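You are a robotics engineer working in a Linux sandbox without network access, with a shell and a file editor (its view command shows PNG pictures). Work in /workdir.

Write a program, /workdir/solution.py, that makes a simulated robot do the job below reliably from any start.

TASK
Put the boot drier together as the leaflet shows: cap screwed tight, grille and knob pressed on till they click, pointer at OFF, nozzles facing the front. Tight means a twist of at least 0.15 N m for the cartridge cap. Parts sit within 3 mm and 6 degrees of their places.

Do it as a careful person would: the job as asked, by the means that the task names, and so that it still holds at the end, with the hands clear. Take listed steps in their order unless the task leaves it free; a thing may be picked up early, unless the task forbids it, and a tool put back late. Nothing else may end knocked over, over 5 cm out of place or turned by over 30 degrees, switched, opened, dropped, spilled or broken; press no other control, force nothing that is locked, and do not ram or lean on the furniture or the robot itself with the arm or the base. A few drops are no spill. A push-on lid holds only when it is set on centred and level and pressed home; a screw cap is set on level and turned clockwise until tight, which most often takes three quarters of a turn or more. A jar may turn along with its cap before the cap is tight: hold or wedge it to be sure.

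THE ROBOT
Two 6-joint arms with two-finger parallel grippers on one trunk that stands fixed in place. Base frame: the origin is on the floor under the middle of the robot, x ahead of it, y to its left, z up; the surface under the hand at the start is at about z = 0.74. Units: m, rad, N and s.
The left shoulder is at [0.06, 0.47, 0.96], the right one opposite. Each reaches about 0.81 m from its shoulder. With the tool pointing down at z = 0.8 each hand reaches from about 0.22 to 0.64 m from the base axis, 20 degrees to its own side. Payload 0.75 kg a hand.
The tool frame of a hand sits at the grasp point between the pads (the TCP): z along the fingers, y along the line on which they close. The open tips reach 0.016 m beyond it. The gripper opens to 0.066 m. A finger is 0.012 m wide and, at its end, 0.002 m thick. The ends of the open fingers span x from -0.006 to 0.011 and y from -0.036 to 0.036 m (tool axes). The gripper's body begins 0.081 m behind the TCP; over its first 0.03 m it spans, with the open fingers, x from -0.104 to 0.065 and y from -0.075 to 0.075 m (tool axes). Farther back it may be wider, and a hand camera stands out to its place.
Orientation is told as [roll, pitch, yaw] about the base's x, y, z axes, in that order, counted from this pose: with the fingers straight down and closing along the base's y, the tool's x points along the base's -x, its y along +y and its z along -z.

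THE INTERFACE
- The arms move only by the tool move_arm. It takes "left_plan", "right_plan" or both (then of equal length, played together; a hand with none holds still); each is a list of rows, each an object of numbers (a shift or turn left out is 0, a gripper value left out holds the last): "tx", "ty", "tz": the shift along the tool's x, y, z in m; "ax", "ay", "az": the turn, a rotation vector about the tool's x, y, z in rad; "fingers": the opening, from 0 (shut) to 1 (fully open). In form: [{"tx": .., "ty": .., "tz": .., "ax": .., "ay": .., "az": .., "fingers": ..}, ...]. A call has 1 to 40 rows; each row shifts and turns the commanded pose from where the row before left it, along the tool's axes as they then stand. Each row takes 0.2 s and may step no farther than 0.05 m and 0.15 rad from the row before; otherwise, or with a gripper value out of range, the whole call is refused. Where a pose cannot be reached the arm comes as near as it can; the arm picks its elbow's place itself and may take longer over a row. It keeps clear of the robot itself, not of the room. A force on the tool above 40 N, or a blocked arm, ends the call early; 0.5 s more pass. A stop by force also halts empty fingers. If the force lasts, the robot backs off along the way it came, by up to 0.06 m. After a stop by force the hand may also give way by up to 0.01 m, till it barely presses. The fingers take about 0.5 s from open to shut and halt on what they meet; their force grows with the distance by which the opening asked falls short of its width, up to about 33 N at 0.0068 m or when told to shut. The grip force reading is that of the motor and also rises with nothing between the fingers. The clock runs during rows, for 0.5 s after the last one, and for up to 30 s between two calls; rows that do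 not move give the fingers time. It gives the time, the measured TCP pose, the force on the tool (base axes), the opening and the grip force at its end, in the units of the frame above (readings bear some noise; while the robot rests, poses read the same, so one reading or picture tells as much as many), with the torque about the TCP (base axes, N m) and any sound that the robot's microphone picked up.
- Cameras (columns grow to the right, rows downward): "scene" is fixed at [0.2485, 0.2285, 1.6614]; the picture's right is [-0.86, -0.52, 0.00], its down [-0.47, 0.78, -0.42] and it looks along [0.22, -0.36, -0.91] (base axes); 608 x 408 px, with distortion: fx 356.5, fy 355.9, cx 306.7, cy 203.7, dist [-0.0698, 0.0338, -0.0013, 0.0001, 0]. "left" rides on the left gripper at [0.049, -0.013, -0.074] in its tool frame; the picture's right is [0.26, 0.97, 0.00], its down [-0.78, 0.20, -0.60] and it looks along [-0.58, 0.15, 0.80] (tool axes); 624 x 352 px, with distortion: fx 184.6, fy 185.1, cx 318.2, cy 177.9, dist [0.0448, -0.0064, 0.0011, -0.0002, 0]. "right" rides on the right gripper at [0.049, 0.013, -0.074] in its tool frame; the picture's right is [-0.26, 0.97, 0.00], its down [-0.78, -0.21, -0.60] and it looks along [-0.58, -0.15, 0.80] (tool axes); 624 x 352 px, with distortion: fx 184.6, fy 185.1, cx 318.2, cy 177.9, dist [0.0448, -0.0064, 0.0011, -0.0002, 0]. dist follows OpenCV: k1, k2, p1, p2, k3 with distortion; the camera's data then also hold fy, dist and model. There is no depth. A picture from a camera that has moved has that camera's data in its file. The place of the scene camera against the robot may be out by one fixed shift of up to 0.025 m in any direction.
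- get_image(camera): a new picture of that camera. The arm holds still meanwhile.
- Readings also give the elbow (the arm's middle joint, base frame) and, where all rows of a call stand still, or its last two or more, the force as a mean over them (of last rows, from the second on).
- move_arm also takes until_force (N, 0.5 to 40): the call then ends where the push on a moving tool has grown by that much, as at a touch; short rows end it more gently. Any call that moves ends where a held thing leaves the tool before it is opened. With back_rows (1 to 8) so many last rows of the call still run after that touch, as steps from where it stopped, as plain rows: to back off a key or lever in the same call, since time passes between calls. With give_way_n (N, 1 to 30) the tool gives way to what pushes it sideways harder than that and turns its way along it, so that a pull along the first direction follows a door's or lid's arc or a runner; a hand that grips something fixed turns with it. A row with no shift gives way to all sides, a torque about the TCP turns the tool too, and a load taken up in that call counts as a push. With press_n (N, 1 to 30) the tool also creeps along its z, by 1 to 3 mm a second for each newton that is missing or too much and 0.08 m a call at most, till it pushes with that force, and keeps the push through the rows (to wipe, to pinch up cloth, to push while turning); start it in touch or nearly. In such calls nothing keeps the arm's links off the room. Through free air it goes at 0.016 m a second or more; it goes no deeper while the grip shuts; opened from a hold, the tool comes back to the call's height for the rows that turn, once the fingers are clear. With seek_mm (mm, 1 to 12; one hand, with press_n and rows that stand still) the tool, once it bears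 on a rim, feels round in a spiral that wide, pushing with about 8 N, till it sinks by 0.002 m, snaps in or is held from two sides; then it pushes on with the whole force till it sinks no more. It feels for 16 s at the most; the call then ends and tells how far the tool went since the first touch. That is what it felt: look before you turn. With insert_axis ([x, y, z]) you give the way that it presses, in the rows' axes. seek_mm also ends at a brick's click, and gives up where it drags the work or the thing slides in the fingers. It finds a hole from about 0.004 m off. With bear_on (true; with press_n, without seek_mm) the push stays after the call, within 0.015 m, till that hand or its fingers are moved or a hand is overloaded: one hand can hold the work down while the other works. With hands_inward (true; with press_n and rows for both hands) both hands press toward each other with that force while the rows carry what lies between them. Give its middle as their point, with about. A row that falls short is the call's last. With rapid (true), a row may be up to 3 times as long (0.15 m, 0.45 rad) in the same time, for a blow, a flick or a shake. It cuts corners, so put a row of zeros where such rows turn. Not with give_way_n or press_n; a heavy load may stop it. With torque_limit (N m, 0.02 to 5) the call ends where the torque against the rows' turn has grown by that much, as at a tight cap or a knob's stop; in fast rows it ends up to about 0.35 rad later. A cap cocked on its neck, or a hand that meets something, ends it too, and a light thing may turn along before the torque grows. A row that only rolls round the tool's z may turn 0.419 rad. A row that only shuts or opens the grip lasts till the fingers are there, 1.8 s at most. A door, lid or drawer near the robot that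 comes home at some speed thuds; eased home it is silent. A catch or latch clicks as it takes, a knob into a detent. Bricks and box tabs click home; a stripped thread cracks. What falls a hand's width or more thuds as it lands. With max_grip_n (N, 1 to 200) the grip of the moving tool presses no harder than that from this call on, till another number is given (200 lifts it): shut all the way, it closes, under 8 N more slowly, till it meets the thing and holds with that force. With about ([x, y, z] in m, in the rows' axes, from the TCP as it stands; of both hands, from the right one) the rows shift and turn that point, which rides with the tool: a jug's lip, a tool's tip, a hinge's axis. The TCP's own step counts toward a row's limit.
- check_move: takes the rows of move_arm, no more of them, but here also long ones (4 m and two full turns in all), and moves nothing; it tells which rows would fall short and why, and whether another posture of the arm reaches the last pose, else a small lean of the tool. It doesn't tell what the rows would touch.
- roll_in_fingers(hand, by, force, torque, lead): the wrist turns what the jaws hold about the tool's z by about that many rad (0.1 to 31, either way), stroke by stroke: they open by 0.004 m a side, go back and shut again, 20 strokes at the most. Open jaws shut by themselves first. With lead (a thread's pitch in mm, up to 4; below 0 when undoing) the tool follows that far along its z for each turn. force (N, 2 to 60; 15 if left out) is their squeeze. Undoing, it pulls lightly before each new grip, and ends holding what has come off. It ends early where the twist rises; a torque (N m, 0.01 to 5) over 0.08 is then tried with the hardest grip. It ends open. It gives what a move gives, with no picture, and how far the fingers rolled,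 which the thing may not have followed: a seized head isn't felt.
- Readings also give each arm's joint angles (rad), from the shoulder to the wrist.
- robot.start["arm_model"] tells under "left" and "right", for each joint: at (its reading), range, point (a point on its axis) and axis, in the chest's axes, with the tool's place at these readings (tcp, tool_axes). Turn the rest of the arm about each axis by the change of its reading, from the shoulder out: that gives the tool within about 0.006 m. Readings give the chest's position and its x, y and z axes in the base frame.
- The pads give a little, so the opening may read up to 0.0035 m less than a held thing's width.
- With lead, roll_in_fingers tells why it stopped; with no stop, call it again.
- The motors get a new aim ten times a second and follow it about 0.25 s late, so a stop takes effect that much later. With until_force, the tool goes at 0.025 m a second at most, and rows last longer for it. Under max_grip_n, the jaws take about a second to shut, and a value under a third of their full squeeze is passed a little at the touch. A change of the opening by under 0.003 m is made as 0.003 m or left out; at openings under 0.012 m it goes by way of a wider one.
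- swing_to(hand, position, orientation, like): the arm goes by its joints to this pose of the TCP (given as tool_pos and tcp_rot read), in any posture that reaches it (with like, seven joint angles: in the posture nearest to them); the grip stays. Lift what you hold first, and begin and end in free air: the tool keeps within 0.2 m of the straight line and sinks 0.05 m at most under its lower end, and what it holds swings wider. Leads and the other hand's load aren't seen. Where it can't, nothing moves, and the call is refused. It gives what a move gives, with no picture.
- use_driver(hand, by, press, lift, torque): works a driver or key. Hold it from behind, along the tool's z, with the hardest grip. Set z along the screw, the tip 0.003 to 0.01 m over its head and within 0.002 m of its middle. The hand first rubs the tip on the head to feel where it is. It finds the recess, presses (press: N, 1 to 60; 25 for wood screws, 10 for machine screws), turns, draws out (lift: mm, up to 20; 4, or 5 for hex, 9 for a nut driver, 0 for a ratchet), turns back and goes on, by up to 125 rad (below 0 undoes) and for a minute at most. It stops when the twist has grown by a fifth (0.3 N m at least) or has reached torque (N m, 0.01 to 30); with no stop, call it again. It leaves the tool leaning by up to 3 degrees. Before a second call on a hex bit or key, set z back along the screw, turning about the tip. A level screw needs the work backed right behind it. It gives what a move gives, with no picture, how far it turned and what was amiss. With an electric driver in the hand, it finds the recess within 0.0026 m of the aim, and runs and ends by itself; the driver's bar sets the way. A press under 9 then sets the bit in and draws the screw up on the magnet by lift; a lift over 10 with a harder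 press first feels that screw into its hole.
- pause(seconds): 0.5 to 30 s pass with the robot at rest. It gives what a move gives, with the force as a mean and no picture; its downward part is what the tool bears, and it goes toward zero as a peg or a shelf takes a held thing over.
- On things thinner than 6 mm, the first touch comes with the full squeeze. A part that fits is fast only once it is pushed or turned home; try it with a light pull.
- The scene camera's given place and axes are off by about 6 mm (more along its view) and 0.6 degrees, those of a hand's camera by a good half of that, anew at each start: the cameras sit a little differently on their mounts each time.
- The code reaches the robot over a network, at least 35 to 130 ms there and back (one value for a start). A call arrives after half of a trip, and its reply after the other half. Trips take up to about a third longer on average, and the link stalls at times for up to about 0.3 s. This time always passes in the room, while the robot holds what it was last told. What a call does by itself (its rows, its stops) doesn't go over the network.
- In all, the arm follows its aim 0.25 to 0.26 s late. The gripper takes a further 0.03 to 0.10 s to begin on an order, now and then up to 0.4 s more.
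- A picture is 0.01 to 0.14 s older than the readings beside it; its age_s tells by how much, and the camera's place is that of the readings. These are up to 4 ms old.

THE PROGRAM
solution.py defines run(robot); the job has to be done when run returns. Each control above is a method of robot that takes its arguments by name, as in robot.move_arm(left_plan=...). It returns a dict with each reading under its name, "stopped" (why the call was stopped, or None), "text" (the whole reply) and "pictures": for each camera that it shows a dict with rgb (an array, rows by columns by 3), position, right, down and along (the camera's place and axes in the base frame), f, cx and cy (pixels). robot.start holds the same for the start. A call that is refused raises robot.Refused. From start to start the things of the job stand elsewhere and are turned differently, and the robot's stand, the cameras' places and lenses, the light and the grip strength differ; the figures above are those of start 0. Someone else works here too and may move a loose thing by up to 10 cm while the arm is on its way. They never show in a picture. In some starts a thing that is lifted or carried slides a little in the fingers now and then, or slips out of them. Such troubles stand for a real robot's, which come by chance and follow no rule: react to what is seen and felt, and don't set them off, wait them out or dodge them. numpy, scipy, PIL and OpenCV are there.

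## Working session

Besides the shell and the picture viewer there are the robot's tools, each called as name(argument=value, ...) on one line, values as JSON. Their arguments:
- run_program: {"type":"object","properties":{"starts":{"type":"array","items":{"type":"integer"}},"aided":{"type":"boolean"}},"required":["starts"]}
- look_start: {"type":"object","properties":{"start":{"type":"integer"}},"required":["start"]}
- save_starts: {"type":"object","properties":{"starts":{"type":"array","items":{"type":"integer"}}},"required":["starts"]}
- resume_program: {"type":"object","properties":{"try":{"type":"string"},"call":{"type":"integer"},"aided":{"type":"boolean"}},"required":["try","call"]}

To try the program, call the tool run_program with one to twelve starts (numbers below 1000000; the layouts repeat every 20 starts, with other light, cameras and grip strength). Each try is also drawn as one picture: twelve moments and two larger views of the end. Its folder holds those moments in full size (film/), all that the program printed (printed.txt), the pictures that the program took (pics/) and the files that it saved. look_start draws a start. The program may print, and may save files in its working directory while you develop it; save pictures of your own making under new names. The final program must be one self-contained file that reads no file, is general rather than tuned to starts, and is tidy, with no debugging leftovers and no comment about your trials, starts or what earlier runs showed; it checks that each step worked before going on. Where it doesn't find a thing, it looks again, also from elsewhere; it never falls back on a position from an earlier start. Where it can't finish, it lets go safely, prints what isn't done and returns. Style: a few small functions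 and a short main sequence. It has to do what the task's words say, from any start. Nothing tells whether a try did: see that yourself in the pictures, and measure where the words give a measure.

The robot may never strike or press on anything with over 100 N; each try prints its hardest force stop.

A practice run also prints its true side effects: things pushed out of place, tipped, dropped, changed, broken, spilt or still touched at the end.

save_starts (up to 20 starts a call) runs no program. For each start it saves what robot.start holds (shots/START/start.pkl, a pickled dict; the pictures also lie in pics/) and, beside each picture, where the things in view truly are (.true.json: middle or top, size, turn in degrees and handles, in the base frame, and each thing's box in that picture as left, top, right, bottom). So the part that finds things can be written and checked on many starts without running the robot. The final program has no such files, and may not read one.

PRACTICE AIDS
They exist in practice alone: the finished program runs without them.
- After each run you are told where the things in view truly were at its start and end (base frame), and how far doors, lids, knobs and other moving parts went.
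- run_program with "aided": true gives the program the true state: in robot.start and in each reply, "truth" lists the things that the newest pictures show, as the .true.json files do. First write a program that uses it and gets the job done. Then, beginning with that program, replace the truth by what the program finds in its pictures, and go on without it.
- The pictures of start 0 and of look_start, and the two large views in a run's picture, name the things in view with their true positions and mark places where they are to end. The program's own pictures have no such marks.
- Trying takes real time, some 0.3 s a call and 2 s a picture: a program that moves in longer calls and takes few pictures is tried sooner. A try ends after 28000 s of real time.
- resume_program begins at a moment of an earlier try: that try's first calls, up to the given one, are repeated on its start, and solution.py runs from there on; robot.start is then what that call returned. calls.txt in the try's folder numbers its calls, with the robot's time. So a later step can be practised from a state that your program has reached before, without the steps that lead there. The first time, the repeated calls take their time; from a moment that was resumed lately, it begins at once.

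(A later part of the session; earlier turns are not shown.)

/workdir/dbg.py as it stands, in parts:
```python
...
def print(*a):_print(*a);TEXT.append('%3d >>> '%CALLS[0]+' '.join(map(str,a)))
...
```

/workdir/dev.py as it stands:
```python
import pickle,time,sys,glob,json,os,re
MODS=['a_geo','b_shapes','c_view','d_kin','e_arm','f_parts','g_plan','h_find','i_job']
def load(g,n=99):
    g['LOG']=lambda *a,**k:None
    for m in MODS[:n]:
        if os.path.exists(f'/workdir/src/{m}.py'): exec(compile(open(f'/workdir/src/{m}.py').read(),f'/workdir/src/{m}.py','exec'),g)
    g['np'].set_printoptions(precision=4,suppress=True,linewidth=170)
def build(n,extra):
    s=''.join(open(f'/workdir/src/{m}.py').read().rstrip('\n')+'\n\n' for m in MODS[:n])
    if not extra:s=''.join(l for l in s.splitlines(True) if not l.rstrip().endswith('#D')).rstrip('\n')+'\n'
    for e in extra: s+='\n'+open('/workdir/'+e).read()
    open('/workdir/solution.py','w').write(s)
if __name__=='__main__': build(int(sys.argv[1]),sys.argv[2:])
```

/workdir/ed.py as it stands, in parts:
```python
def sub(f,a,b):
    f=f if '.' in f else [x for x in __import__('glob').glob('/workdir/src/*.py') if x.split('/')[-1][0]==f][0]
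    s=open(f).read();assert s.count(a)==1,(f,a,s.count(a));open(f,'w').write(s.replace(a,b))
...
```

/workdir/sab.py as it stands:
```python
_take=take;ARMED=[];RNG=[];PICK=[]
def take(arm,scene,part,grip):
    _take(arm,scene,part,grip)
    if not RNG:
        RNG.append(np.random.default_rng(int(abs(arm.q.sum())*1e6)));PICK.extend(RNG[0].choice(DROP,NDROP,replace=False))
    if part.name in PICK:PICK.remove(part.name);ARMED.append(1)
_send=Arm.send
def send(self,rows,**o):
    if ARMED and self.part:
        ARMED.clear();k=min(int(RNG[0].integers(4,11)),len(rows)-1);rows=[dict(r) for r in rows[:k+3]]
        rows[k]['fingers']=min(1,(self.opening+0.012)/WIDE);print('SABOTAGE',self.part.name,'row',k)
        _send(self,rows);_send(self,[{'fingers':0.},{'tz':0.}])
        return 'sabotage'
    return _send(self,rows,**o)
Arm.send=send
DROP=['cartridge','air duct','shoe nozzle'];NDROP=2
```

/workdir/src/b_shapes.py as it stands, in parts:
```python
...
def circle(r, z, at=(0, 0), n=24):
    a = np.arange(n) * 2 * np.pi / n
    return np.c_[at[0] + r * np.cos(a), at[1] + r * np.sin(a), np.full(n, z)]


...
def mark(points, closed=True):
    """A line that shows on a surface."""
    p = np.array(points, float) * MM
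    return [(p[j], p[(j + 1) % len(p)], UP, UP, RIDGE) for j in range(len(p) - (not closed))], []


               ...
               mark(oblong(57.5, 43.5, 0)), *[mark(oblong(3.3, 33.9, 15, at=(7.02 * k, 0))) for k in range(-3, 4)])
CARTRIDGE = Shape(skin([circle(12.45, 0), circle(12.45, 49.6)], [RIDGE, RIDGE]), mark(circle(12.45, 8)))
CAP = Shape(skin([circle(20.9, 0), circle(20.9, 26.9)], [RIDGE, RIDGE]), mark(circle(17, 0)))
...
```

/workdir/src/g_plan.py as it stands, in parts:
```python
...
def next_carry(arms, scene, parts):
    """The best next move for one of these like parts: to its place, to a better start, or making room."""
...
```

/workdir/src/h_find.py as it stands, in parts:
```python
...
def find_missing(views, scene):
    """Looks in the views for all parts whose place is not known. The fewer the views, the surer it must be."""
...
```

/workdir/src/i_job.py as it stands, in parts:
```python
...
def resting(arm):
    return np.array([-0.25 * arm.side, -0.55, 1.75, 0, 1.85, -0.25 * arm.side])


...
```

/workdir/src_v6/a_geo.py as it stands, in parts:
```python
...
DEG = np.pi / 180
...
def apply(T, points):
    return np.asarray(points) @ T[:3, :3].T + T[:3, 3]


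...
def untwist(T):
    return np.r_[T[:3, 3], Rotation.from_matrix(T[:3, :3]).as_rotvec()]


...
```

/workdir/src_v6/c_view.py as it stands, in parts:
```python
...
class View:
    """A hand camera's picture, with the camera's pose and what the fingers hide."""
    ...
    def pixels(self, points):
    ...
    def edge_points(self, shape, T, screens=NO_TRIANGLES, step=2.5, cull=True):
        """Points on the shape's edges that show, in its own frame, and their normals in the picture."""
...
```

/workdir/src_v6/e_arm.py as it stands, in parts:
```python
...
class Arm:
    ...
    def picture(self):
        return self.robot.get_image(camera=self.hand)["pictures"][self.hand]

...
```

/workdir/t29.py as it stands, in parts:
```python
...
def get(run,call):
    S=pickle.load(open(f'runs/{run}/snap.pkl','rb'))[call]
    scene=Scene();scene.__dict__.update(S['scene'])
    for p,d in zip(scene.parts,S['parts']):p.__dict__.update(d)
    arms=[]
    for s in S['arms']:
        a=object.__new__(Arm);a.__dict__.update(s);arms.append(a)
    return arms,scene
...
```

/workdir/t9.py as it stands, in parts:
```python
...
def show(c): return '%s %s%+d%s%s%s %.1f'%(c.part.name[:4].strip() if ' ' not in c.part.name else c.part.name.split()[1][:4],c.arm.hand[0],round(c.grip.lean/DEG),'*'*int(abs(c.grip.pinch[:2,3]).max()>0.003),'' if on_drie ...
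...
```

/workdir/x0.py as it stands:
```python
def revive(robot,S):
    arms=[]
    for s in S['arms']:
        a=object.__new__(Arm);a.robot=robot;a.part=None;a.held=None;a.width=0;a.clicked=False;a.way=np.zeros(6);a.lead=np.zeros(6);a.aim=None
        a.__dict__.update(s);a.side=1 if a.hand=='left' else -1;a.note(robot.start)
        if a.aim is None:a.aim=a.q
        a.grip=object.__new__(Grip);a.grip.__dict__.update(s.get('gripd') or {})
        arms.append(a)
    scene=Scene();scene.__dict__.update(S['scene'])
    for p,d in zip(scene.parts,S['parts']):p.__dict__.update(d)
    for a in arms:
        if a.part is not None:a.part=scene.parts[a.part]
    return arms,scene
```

```bash
cd /workdir; cat dbg.py; echo ------; cat t51.py; echo ------; cat t54.py; echo -----; cat t56.py; echo -----; cat t9.py; echo ----; cat t42.py; cat ed.py; cat t28.py t29.py; ls runs | tail -50
```

```text
import pickle,time
CALLS=[0];PICS=[];TEXT=[];TRUE={};T0=time.time()
np.set_printoptions(precision=1,suppress=True,linewidth=170)
def fm(T):x=untwist(T);return np.r_[x[:3]*1000,x[3:]/DEG].round(1)
def LOG(*a,pic=None):
    if pic:
        v,p,T,tag=pic;PICS.append(dict(tag=tag,name=p.name,pic=v.picture,cam=v.camera,fingers=v.fingers,T=T,call=CALLS[0]));a+=('#%d'%(len(PICS)-1),)
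    TEXT.append('%3d '%CALLS[0]+' '.join(map(str,a)))
def DUMP(arms,scene):
    open('log.txt','w').write('\n'.join(TEXT)+'\n')
    st=[{k:v for k,v in a.__dict__.items() if k in('mount','offsets','tweak','eye','wood','hand','shoulder')} for a in arms]
    pickle.dump(PICS,open('log.pkl','wb'));pickle.dump((st,scene.drier,scene.leaflet,scene.stand,START),open('state.pkl','wb'))
    pickle.dump(SNAPS,open('snap.pkl','wb'))
    print('calls',CALLS[0],'real %.0f s'%(time.time()-T0),'cpu %.0f'%time.process_time(),'MB',__import__('resource').getrusage(0).ru_maxrss//1024)
START=[];SNAPS={}
def SNAP(arms,scene):
    A=[{k:v for k,v in a.__dict__.items() if k not in('robot','reply','part','grip')} for a in arms]
    for a,d in zip(arms,A):d['part']=a.part and scene.parts.index(a.part);d['gripd']=a.grip and dict(a.grip.__dict__)
    SNAPS[CALLS[0]]=pickle.loads(pickle.dumps(dict(arms=A,scene={k:v for k,v in scene.__dict__.items() if k!='parts'},parts=[{k:getattr(p,k) for k in('pose','place','fitted','lost_at','failed')} for p in scene.parts])))
_print=print
def print(*a):_print(*a);TEXT.append('%3d >>> '%CALLS[0]+' '.join(map(str,a)))
class Spy:
    def __init__(s,r):s.r=r;s.start=r.start;s.Refused=r.Refused
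    def __getattr__(s,n):
        def f(**kw):
            r=getattr(s.r,n)(**kw);CALLS[0]+=1
            if n!='get_image':
                x=[l for l in r['text'].split('\n') if 'out of reach' in l or not l.startswith(('t:','left','right','chest','stops so far'))]
                if x:LOG('      [%s]'%n,' / '.join(x)[:300])
            return r
        return f
VIEWS=[]
def SEARCH(v,arms,scene):
    SNAP(arms,scene);VIEWS.append(dict(call=CALLS[0],pic=v.picture,cam=v.camera,fingers=v.fingers,wood=v.wood));pickle.dump(VIEWS,open('views.pkl','wb'))
------
from t29 import *
def fm(T):x=untwist(T);return np.r_[x[:3]*1000,x[3:]/DEG].round(0)
import t29
t29.__dict__['LOG']=lambda *a,**k:print('   ',*a);t29.__dict__['fm']=fm
for run in sys.argv[1:]:
    V=pickle.load(open(f'runs/{run}/views.pkl','rb'));views=[];last=-99;n=0
    for d in V:
        if d['call']-last>7:views=[];n+=1;first=d['call']
        if n>2:break
        last=d['call'];views.append(View(d['pic'],d['cam'],d['fingers'],d['wood']))
        if 1<len(views)<5:
            arms,scene=get(run,first);t=time.time();print(run,d['call'],len(views),end='');find_missing(views,scene)
------
from t29 import *
def fm(T):x=untwist(T);return np.r_[x[:3]*1000,x[3:]/DEG].round(0)
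out=[];R={}
for a in sys.argv[1:]:
    run,c0=a.split(':');c0=int(c0)
    V=[d for d in pickle.load(open(f'runs/{run}/views.pkl','rb')) if d['call']>=c0]
    V=[d for d in V[:3] if d['call']<V[0]['call']+12]
    views=[View(d['pic'],d['cam'],d['fingers'],d['wood']) for d in V]
    arms,scene=get(run,V[0]['call']);part=[p for p in scene.parts if p.pose is None][0];F=[];t=time.time()
    print(run,len(V),part.name,part.lost_at)
    spots=lattice(span(0.16,0.007),span(0.16,0.007),[0])+part.lost_at*[1,1,0]
    spots=spots[(norm((spots-part.lost_at)[:,:2])<0.17)&(scene.elbow_room(spots)>0)]
    for ax in(0,1):
      for ang in(45,60,75,90,105,120,135):
        rest=lying(part.shape,rot(ax,ang*DEG))
        s,T=find_among(views,scene,part,[flat(0,0,yaw)@rest for yaw in part.yaws(rest)[::2]],spots,rest);F.append((s,T))
    print((np.array([f[0] for f in F])*100).astype(int),'%.0fs'%(time.time()-t),len(spots))
    s,T=surest(F);print('%.2f'%s,(apply(T,[0,0,0.08])*1000).round(),T[:3,2].round(2),T[2,:2].round(2),flush=True);R[run]=(V[0]['call'],T)
    for v in views[:2]:
        im=np.asarray(v.picture['rgb']).copy();pts,_=v.edge_points(part.shape,T)
        for u in v.pixels(apply(T,pts)):cv2.circle(im,tuple(np.rint(u).astype(int)),0,(255,0,255),-1)
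        out.append(im)
pickle.dump(R,open('T.pkl','wb'))
cv2.imwrite('v/a.png',np.vstack([np.hstack(out[i:i+2]) for i in range(0,len(out),2)])[...,::-1])
-----
from t29 import *
from t9 import show
R=pickle.load(open('T.pkl','rb'))
for run in('031_start166','030_start156','030_start157'):
    call,T=R[run];arms,scene=get(run,call);part=[p for p in scene.parts if p.pose is None][0];part.pose,part.lost_at=T,None
    for a in arms:a.q=resting(a)
    part.grips=part.grips+sum([across(0,36,h)+across(90,50,h) for h in(30,70)],[])
    t=time.time();P=Planner(arms,scene,part);print(run,len(P.grips))
    few=P.best_few(lambda arm,grip:P.taking(arm,grip,T));print([('%.1f'%c,g.desc[6:],a.hand) for c,g,a in few[:4]],len(few))
    c=next_carry(arms,scene,[part]);print(c.arm and (show(c),c.grip.desc),'%.0fs'%(time.time()-t),flush=True)
-----
from dev import *
load(globals(),9)
import truth
class FR:
    def __init__(s,k):s.start=pickle.load(open(f'shots/{k}/start.pkl','rb'))
Arm.locate_eye=lambda s,p:None
KEY={'filter':'pleated air filter','grille':'filter grille','cartridge':'scent cartridge','cap':'cartridge cap','drip catcher':'drip catcher','knob':'timer knob','air duct':'air duct','brace':'duct brace','shoe nozzle':'shoe nozzle'}
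def setup(k):
    r=FR(k);arms=[Arm(r,h) for h in('left','right')];T=truth.things(k);b=[t for t in T if t['name']=='boot drier base'][0]
    B=flat(*b['centre'][:2],b['yaw']*DEG)
    for a in arms:a.mount=inv(B)@a.mount;a.q=resting(a)
    P=lambda t,y=0:inv(B)@flat(*t['centre'][:2],(t['yaw']+y)*DEG)
    sc=Scene();lf=[t for t in T if t['name']=='leaflet']
    front=np.mean([apply(arm.mount@inv(arm.shoulder),[0.165,0,BENCH]) for arm in arms],0)
    sc.stand=flat(*front[:2],np.arctan2(*(arms[1].mount-arms[0].mount)[1::-1,3]))
    used=[]
    for p in sc.parts:
        c=sorted([t for t in T if t['name']==KEY[p.name] and t not in used],key=lambda t:-t['centre'][1])
        if c:p.pose=P(c[0],17 if p.name=='knob' else 0);used.append(c[0])
    sc.leaflet=P(lf[0])@flat(0,-0.0825) if lf else flat(0,0.19)
    sc.mark_area()
    return arms,sc
def show(c): return '%s %s%+d%s%s%s %.1f'%(c.part.name[:4].strip() if ' ' not in c.part.name else c.part.name.split()[1][:4],c.arm.hand[0],round(c.grip.lean/DEG),'*'*int(abs(c.grip.pinch[:2,3]).max()>0.003),'' if on_drier(c.goal) else (' VIA%d,%d' if upright(c.goal) else ' LAY%d,%d')%tuple(c.goal[:2,3]*1000),'',c.cost)
def culprit(c,sc):
    a=c.arm;B=sc.blocks(c.part);names=['bench','stand','L1','L2','R','wall','poster','leaflet','deck','neck','shaft']+[p.name for p in sc.others(c.part)];out=[]
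    for tag,T,op in(('take',c.part.pose@c.grip.pose,c.grip.open),('leave',c.goal@c.grip.pose,c.grip.width+0.008)):
        finger=FINGER+[0,op/2,0];F=np.concatenate([finger,finger*[1,-1,1]])
        for nm,P,lim in(('body',BODY,0.012),('fing',F,0.004)):
            for k,n in enumerate(names):
                g=min(gaps(apply(backed(T,x),P),(B[0][k:k+1],B[1][k:k+1])).min() for x in(0,0.0175,0.035))
                if g<lim and not(tag=='leave' and nm=='fing') and n!='bench':out.append('%s-%s-%s %.1f'%(tag,nm,n,g*1000))
    return ' ['+', '.join(out)+']' if out else ''
if __name__=='__main__':
  for k in map(int,sys.argv[1:]) if sys.argv[1:] else range(20):
    arms,sc=setup(k);s='%2d '%k;t=time.time()
    for p in sc.parts:
        if p.pose is None:s+='(no %s) '%p.name;p.pose=p.place;p.fitted=True
    for name in dict.fromkeys(p.name for p in sc.parts):
        for _ in range(6):
            parts=[p for p in sc.parts if p.name==name and not p.fitted]
            if not parts:break
            c=next_carry(arms,sc,parts)
            if not c.arm:
                s+='NONE %s | '%name
                for p in parts:p.pose=p.place;p.fitted=True
                break
            if c.cost>1.5 or not on_drier(c.goal) or culprit(c,sc):s+=show(c)+culprit(c,sc)+' | '
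            c.part.pose=c.goal
            if on_drier(c.goal):
                twin=min(parts,key=lambda tw:norm(tw.place[:3,3]-c.goal[:3,3]));twin.place=c.part.place;c.part.place=c.goal;c.part.fitted=True
    print(s,'%.0fs'%(time.time()-t),flush=True)
----
from t9 import *
rng=np.random.default_rng(int(sys.argv[1]));N=int(sys.argv[2]);names=sys.argv[3].split(',')
for it in range(N):
    k=int(rng.integers(20));arms,sc=setup(k);name=names[it%len(names)];t=time.time()
    for p in sc.parts:
        if p.pose is None:p.pose=p.place;p.fitted=True
    for p in sc.parts:
        if p.name==name:break
        p.pose=p.place;p.fitted=True
    if p.fitted:continue
    r=int(rng.integers(1,len(p.rests))) if len(p.rests)>1 else 0;deck=rng.random()<0.3 or len(p.rests)==1
    for _ in range(3000):
        T=flat(rng.uniform(-.12,.12),rng.uniform(-.07,.07),rng.uniform(0,7),TOP+0.0005) if deck else flat(rng.uniform(-.28,.28),rng.uniform(-.13,.12),rng.uniform(0,7),0.0005)
        T=T@p.rests[r];P=apply(T,p.shape.samples(200));B=sc.blocks(p)
        if gaps(P,B).min()>-0.0005 and sc.behind_front(P).min()>-0.02:break
    p.pose=T;s='%2d %-11s rest %d %s (%4.0f %4.0f) '%(k,name,r,'deck ' if deck else 'bench',*T[:2,3]*1000)
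    for _ in range(5):
        c=next_carry(arms,sc,[p])
        if not c.arm:s+='NONE %s'%[len(x) for x in Planner(arms,sc,p).ends(Planner(arms,sc,p).goals([p.place])[0])];break
        s+=show(c)+' | ';c.part.pose=c.goal
        if on_drier(c.goal):break
    print(s,'%.0fs'%(time.time()-t),flush=True)
def sub(f,a,b):
    f=f if '.' in f else [x for x in __import__('glob').glob('/workdir/src/*.py') if x.split('/')[-1][0]==f][0]
    s=open(f).read();assert s.count(a)==1,(f,a,s.count(a));open(f,'w').write(s.replace(a,b))
def block(f,a,b,new):
    f=f if '.' in f else [x for x in __import__('glob').glob('/workdir/src/*.py') if x.split('/')[-1][0]==f][0]
    s=open(f).read();i=s.index(a);j=s.index(b,i) if b else len(s);open(f,'w').write(s[:i]+new+s[j:])
from dev import *
load(globals(),9)
out=[]
for a in sys.argv[1:]:
    run,k=a.split(':');P=pickle.load(open(f'runs/{run}/log.pkl','rb'));im=np.asarray(P[int(k)]['pic']['rgb']).copy();cv2.putText(im,a,(4,16),0,0.5,(255,255,0));out.append(im)
if len(out)%2:out.append(out[0]*0)
cv2.imwrite('v/a.png',np.vstack([np.hstack(out[i:i+2]) for i in range(0,len(out),2)])[...,::-1])
from dev import *
load(globals(),9)
exec(open('x0.py').read())
class R:pass
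def get(run,call):
    S=pickle.load(open(f'runs/{run}/snap.pkl','rb'))[call]
    scene=Scene();scene.__dict__.update(S['scene'])
    for p,d in zip(scene.parts,S['parts']):p.__dict__.update(d)
    arms=[]
    for s in S['arms']:
        a=object.__new__(Arm);a.__dict__.update(s);arms.append(a)
    return arms,scene
if __name__=='__main__':
  for run,call,i in (('020_start66',124,0),('020_start66',136,0),('020_start64',332,1)):
    arms,scene=get(run,call);a=arms[i];T=a.tool()
    print(run,call,'q',a.q.round(2),'tool',T[:3,3]*1000,'room',np.array(room(a,a.q,scene.blocks(),a.opening))*1000)
    for p in scene.parts:
        top=apply(inv(T)@p.pose,lattice([-p.size[0]/2,p.size[0]/2],[-p.size[1]/2,p.size[1]/2],[p.size[2]]))*1000
        if p.size[2]>0.06 or p.name=='brace':
            if norm(top[:,:2]).min()<150:print('  ',p.name,p.fitted,top.round(0).tolist())
    print('  leaflet top',apply(inv(T)@scene.leaflet@pose(R=rot(0,-20*DEG)),lattice([-.21,0,.21],[0],[.305])).round(3).tolist())
def probe(run,call,i):
    arms,scene=get(run,call);a=arms[i];T=a.tool()
    print(run,call,'q',a.q.round(2),'tool',(T[:3,3]*1000).round(),'room',(np.array(room(a,a.q,scene.blocks(),a.opening))*1000).round(),'open',a.opening)
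    for p in scene.parts:
        top=apply(inv(T)@p.pose,lattice([-p.size[0]/2,p.size[0]/2],[-p.size[1]/2,p.size[1]/2],[p.size[2]]))*1000
        if norm(top[:,:2]).min()<110:print('  ',p.name,p.fitted,top.round(0).astype(int).tolist())
024_start111
024_start112
024_start114
024_start115
024_start118
024_start119
025_start120
025_start121
025_start122
025_start124
025_start125
025_start126
025_start127
025_start129
025_start130
025_start134
026_start125
027_start122
028_start140
028_start141
028_start142
028_start143
028_start146
028_start147
028_start155
028_start158
029_start144
029_start145
029_start148
029_start149
029_start150
029_start151
029_start153
029_start161
030_start152
030_start154
030_start156
030_start157
030_start159
030_start160
031_start162
031_start163
031_start164
031_start165
031_start166
031_start167
031_start168
031_start169
031_start179
031_start181
```

```bash
cd /workdir; python3 - <<'E'
from ed import *
sub('b',"mark(circle(12.45, 8)))","mark(circle(12.45, 10)))")
E
cat > t57.py <<'E'
from t29 import *
def fm(T):x=untwist(T);return np.r_[x[:3]*1000,x[3:]/DEG].round(0)
import t29
t29.__dict__['LOG']=lambda *a,**k:print('   ',*a);t29.__dict__['fm']=fm
from t9 import show
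out=[]
for a in sys.argv[1:]:
    run,c0=a.split(':');c0=int(c0)
    V=[d for d in pickle.load(open(f'runs/{run}/views.pkl','rb')) if d['call']>=c0]
    V=[d for d in V[:3] if d['call']<V[0]['call']+14]
    views=[View(d['pic'],d['cam'],d['fingers'],d['wood']) for d in V]
    arms,scene=get(run,V[0]['call']);part=[p for p in scene.parts if p.pose is None][0];t=time.time()
    print(run,V[0]['call'],len(V),part.name,part.lost_at)
    find_missing(views,scene);print('   %.0fs'%(time.time()-t))
    for v in (views*2)[:2]:
        im=np.asarray(v.picture['rgb']).copy()
        if part.pose is not None:
            pts,_=v.edge_points(part.shape,part.pose)
            for u in v.pixels(apply(part.pose,pts)):cv2.circle(im,tuple(np.rint(u).astype(int)),0,(255,0,255),-1)
        cv2.putText(im,a,(4,16),0,0.5,(255,255,0));out.append(im)
    if part.pose is not None:
        for x in arms:x.q=resting(x)
        t=time.time();c=next_carry(arms,scene,[part]);print('   plan',c.arm and (show(c),c.grip.desc),'%.0fs'%(time.time()-t),flush=True)
cv2.imwrite('v/a.png',np.vstack([np.hstack(out[i:i+2]) for i in range(0,len(out),2)])[...,::-1])
E
for r in 031_start166 030_start156 030_start157 029_start150 029_start145 029_start161 029_start144; do echo $r; grep -n ">>>" runs/$r/log.txt | head -8; done
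```

```text
031_start166
246:257 >>> Trying again: the air duct is not in the fingers
344:404 >>> Stopped: the air duct is not to be found
030_start156
115:116 >>> Trying again: the cap is no longer where it was
230:240 >>> SABOTAGE air duct row 10
233:242 >>> Trying again: the air duct is not in the fingers
267:279 >>> Trying again: the air duct is no longer where it was
315:351 >>> Stopped: there is no way to get the air duct to its place
030_start157
98: 96 >>> SABOTAGE cartridge row 5
100: 98 >>> Trying again: the cartridge is not in the fingers
251:255 >>> SABOTAGE air duct row 4
253:257 >>> Trying again: the air duct is not in the fingers
291:298 >>> Trying again: the air duct is no longer where it was
298:309 >>> Trying again: the shoe nozzle is no longer where it was
305:318 >>> Trying again: the air duct is no longer where it was
309:326 >>> Stopped: there is no way to get the air duct to its place
029_start150
43: 44 >>> SABOTAGE filter row 6
46: 46 >>> Trying again: the filter is not in the fingers
84: 84 >>> SABOTAGE grille row 10
86: 86 >>> Trying again: the grille is not in the fingers
131:130 >>> SABOTAGE cartridge row 10
133:132 >>> Trying again: the cartridge is not in the fingers
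194:189 >>> Trying again: the left hand stopped: stopped in row 7 (left hand): the force on the tool passed its limit at 40 N (the readings are from after the stop); the commanded pose is now the measured one
297:297 >>> Stopped: the cap is not to be found
029_start145
98: 97 >>> SABOTAGE cartridge row 7
100: 99 >>> Trying again: the cartridge is not in the fingers
208:216 >>> SABOTAGE knob row 6
210:218 >>> Trying again: the knob is not in the fingers
309:320 >>> Stopped: the knob is not to be found
029_start161
87: 91 >>> SABOTAGE grille row 8
89: 93 >>> Trying again: the grille is not in the fingers
102:106 >>> Trying again: the grille is no longer where it was
145:148 >>> Trying again: the grille doesn't sit right for pressing
184:186 >>> Trying again: the grille doesn't click
220:218 >>> Trying again: the grille doesn't sit right for pressing
261:259 >>> Trying again: the grille doesn't click
298:293 >>> Trying again: the grille doesn't sit right for pressing
029_start144
43: 44 >>> SABOTAGE filter row 5
46: 46 >>> Trying again: the filter is not in the fingers
84: 84 >>> SABOTAGE grille row 4
87: 86 >>> Trying again: the grille is not in the fingers
153:151 >>> SABOTAGE cap row 7
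155:153 >>> Trying again: the cap is not in the fingers
245:277 >>> Trying again: the cap doesn't screw down
251:282 >>> Trying again: the cap is no longer where it was
```

```bash
cd /workdir; (python3 t57.py 031_start166:257 030_start156:242 030_start157:257 > o1.txt 2>&1; cp v/a.png v/b.png; python3 t57.py 029_start150:189 029_start145:218 029_start161:93 029_start144:153 >> o1.txt 2>&1); cat o1.txt
```

```text
031_start166 262 3 air duct [-0.0757  0.0421  0.094 ]
      find air duct 0.65 [-133.  124.   58.  -28.   80.  -52.] [22 26 21 30 44 34 40 35 65 43 28 31 31 39 31 31 29]
   78s
   plan ('duct l-120 LAY-270,-26 4.6', 'angle 90 w 50 h 40 aside 0 ahead 0 lean -120 open 66') 4s
030_start156 245 2 air duct [-0.0786  0.0396  0.1204]
      find air duct 0.47 [-99. 177.  44.  -4.  95.  32.] [28 28 30 31 46 28 35 27 31 37 30 23 47 37 44 28 32]
   58s
030_start157 262 2 air duct [0.1725 0.0825 0.1051]
      find air duct 0.74 [209.  77.  45. -76. -53.  37.] [34 30 40 74 73 44 38 41 40 33 46 46 46 42 37 40]
   56s
   plan ('duct r-60 VIA280,-60 3.6', 'angle 90 w 50 h 75 aside 0 ahead 0 lean -60 open 66') 7s
029_start150 200 3 cap [-0.2796 -0.04    0.    ]
      find cap 0.40 [-300.  -91.   15. -100.    6.    5.] [35 32 40 31]
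   12s
029_start145 222 3 knob [ 0.1411 -0.0765  0.09  ]
      find knob 0.91 [ 113. -110.   13.   -0.   -4. -100.] [32  0 30 33 90]
   8s
   plan ('knob l-150 LAY-280,-90 4.9', 'angle 315 w 32 h 10 aside 0 ahead 0 lean -150 open 48') 5s
029_start161 95 2 grille [-0.1358 -0.0257  0.0926]
      find grille 0.90 [-215.   11.    8.   -1.    4. -100.] [55 50 56 89]
   9s
   plan ('cap l-8 VIA140,-140 0.1', 'angle 75 w 42 h 17 aside -2 ahead 0 lean -8 open 58') 2s
029_start144 157 2 cap [-0.2314  0.0301  0.0885]
      find cap 0.92 [-311.  -25.   15.   -0.   -0. -100.] [82 74 39 92]
   5s
   plan ('cap l+150 LAY-270,-29 2.7', 'angle 210 w 42 h 17 aside -2 ahead 0 lean 150 open 58') 3s
```

View /workdir/v/b.png

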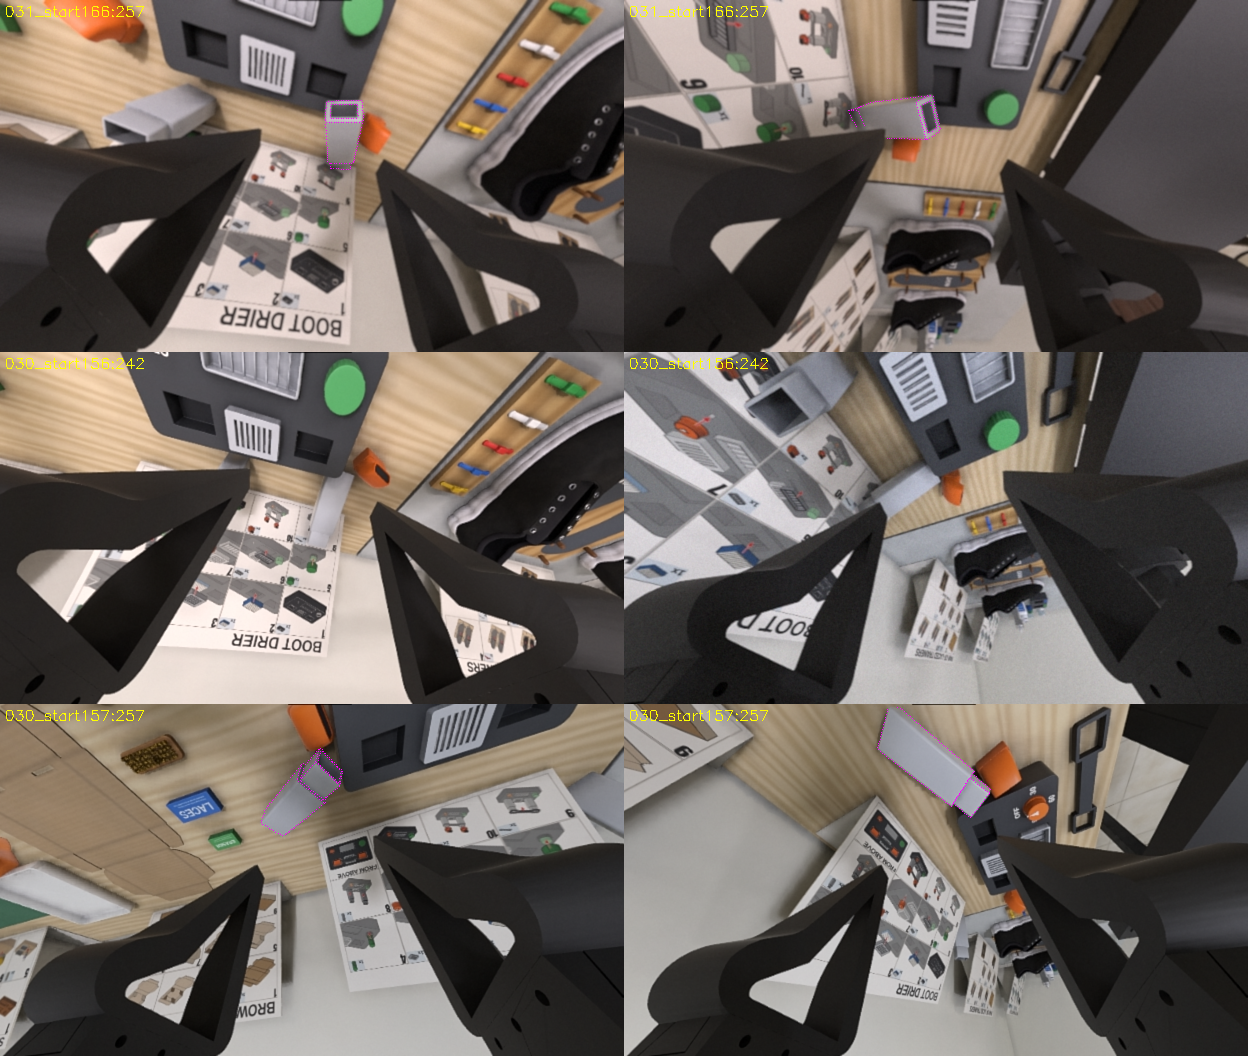

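View /workdir/v/a.png

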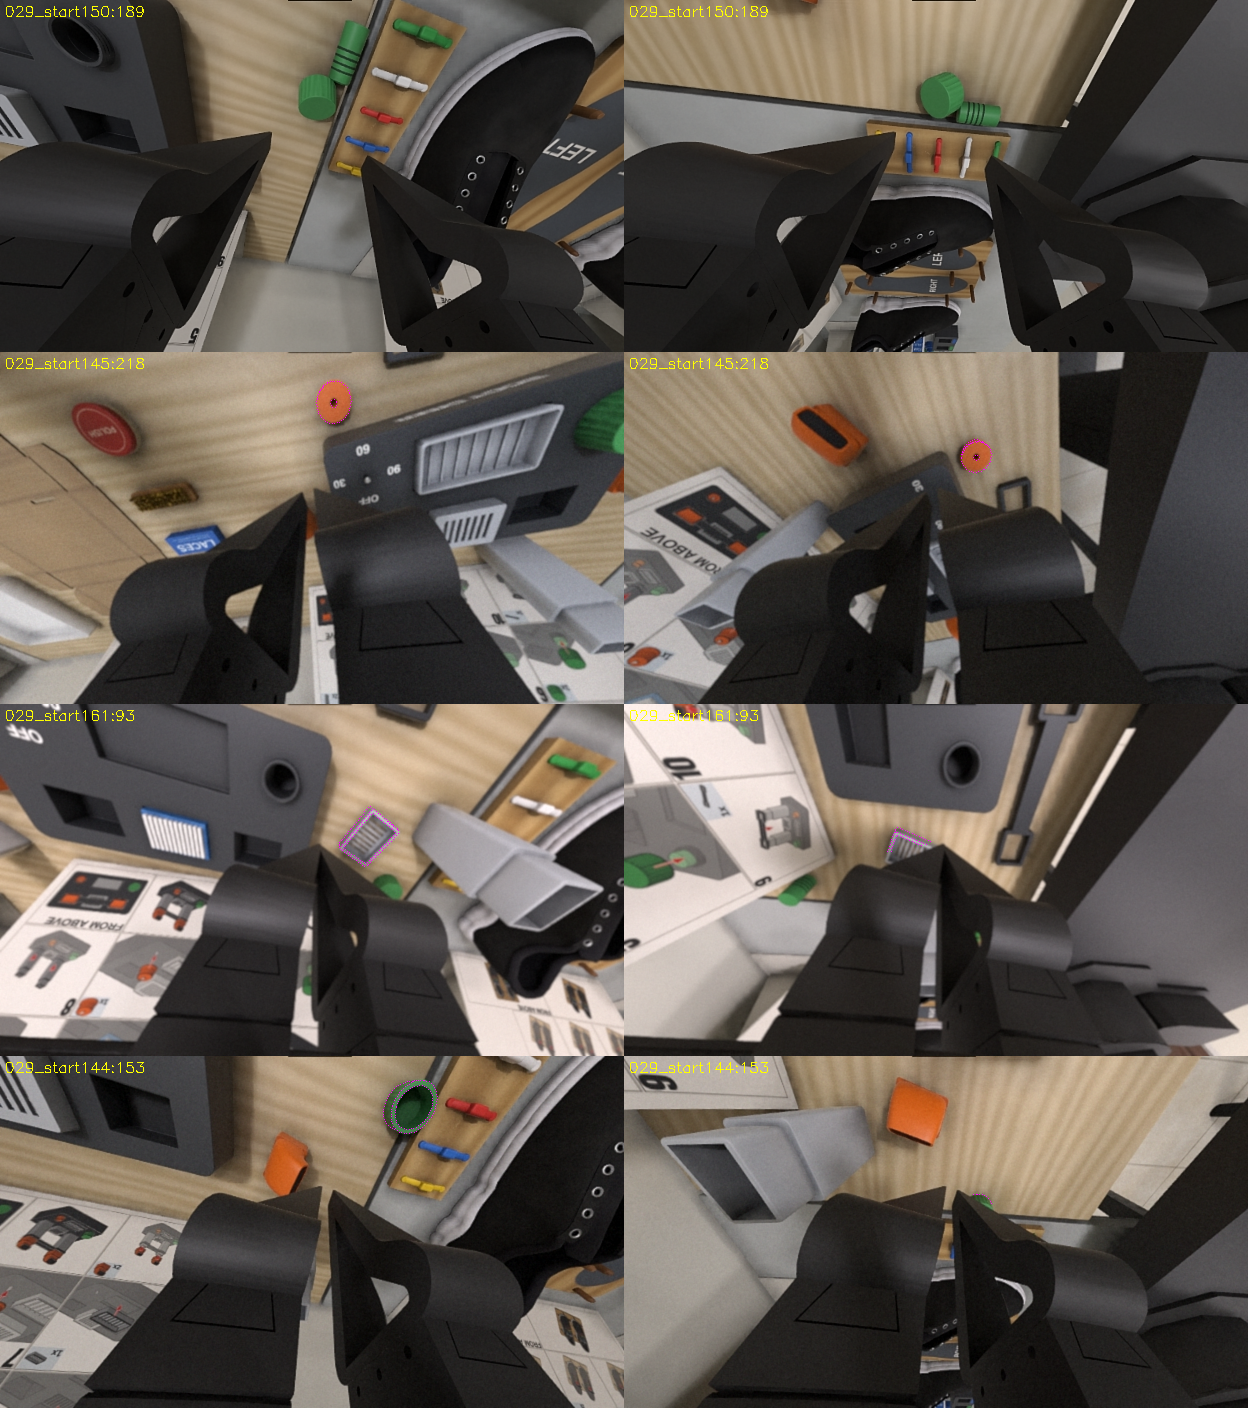

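```bash
cd /workdir; (OMP_NUM_THREADS=1 timeout 560 python3 t9.py 0 1 2 3 4 5 6 7 8 9 > o1.txt 2>&1 &  OMP_NUM_THREADS=1 timeout 560 python3 t9.py 10 11 12 13 14 15 16 17 18 19 > o2.txt 2>&1; wait); sed -E 's/ \[[^]]*\]//g' o1.txt o2.txt | cut -c1-260
```

```text
 0 gril l-15 VIA-200,-120 2.1 | cap l-15 VIA-280,120 0.4 | brac r+22* 2.9 | nozz r-8 VIA280,0 0.7 |  38s
 1 (no cartridge) filt l+0* 1.8 | nozz l-8 VIA60,-140 1.6 | brac l-8* VIA-280,40 2.8 |  25s
 2 filt l+15* 4.1 | catc r-15* 0.7 | brac r+0* VIA200,120 2.9 | nozz l-8 0.6 |  24s
 3 filt l-22* 1.6 | duct l-28 VIA-280,120 1.1 | brac r+22* 2.0 |  22s
 4 nozz r+8 VIA260,80 0.4 |  26s
 5 gril l+15* 1.1 | brac l+22 1.5 |  9s
 6 gril l-15* 1.7 | cap l-15 VIA-280,120 0.6 | brac l+0* VIA-280,120 3.1 |  17s
 7 gril l+0 VIA-160,-160 0.4 | duct l+35 1.7 | nozz l-15 VIA-280,-140 3.7 | nozz l-35 1.7 |  22s
 8 filt l-15* 1.5 | brac r+8* VIA280,-80 4.1 |  13s
 9 duct l+42 1.9 | nozz r+22 VIA280,-20 2.4 | nozz r-35 1.7 |  22s
10 brac l+0* VIA-280,0 2.6 | nozz l-8 2.2 | nozz r-22 2.7 |  46s
11 duct l+15 VIA-280,40 1.9 |  42s
12 filt l+0* 2.2 | brac l+0* VIA-280,-40 2.8 |  11s
13  7s
14 filt l-22* 1.9 | brac r-8* VIA280,0 2.8 | nozz l+0 VIA-240,20 0.6 | nozz r-8 3.2 |  62s
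15 gril l-8* VIA-140,-140 3.7 | gril r+15 0.6 | cap l+0 0.7 | nozz l+0 VIA-220,-120 2.7 | nozz l-35 1.5 |  38s
16 brac r+8* VIA280,0 2.8 | nozz l-15 0.9 |  13s
17 gril l-28* 1.6 | cap l-8 VIA-280,-20 0.2 | brac r-22* 1.7 | nozz r-15 3.3 |  33s
18 brac l+0* VIA-220,-60 3.0 | nozz r+15 2.9 |  42s
19 gril l+28* 1.7 | cart l-28 3.6 | brac r-8 VIA160,-180 2.2 | brac r-35* 1.9 |  16s
```

```bash
cd /workdir; sed -i '$d' sab.py; echo "DROP=['filter','grille','cap','knob','air duct','drip catcher'];NDROP=2" >> sab.py; python3 dev.py 9 dbg.py sab.py; tail -2 solution.py
```

```text
Arm.send=send
DROP=['filter','grille','cap','knob','air duct','drip catcher'];NDROP=2
```

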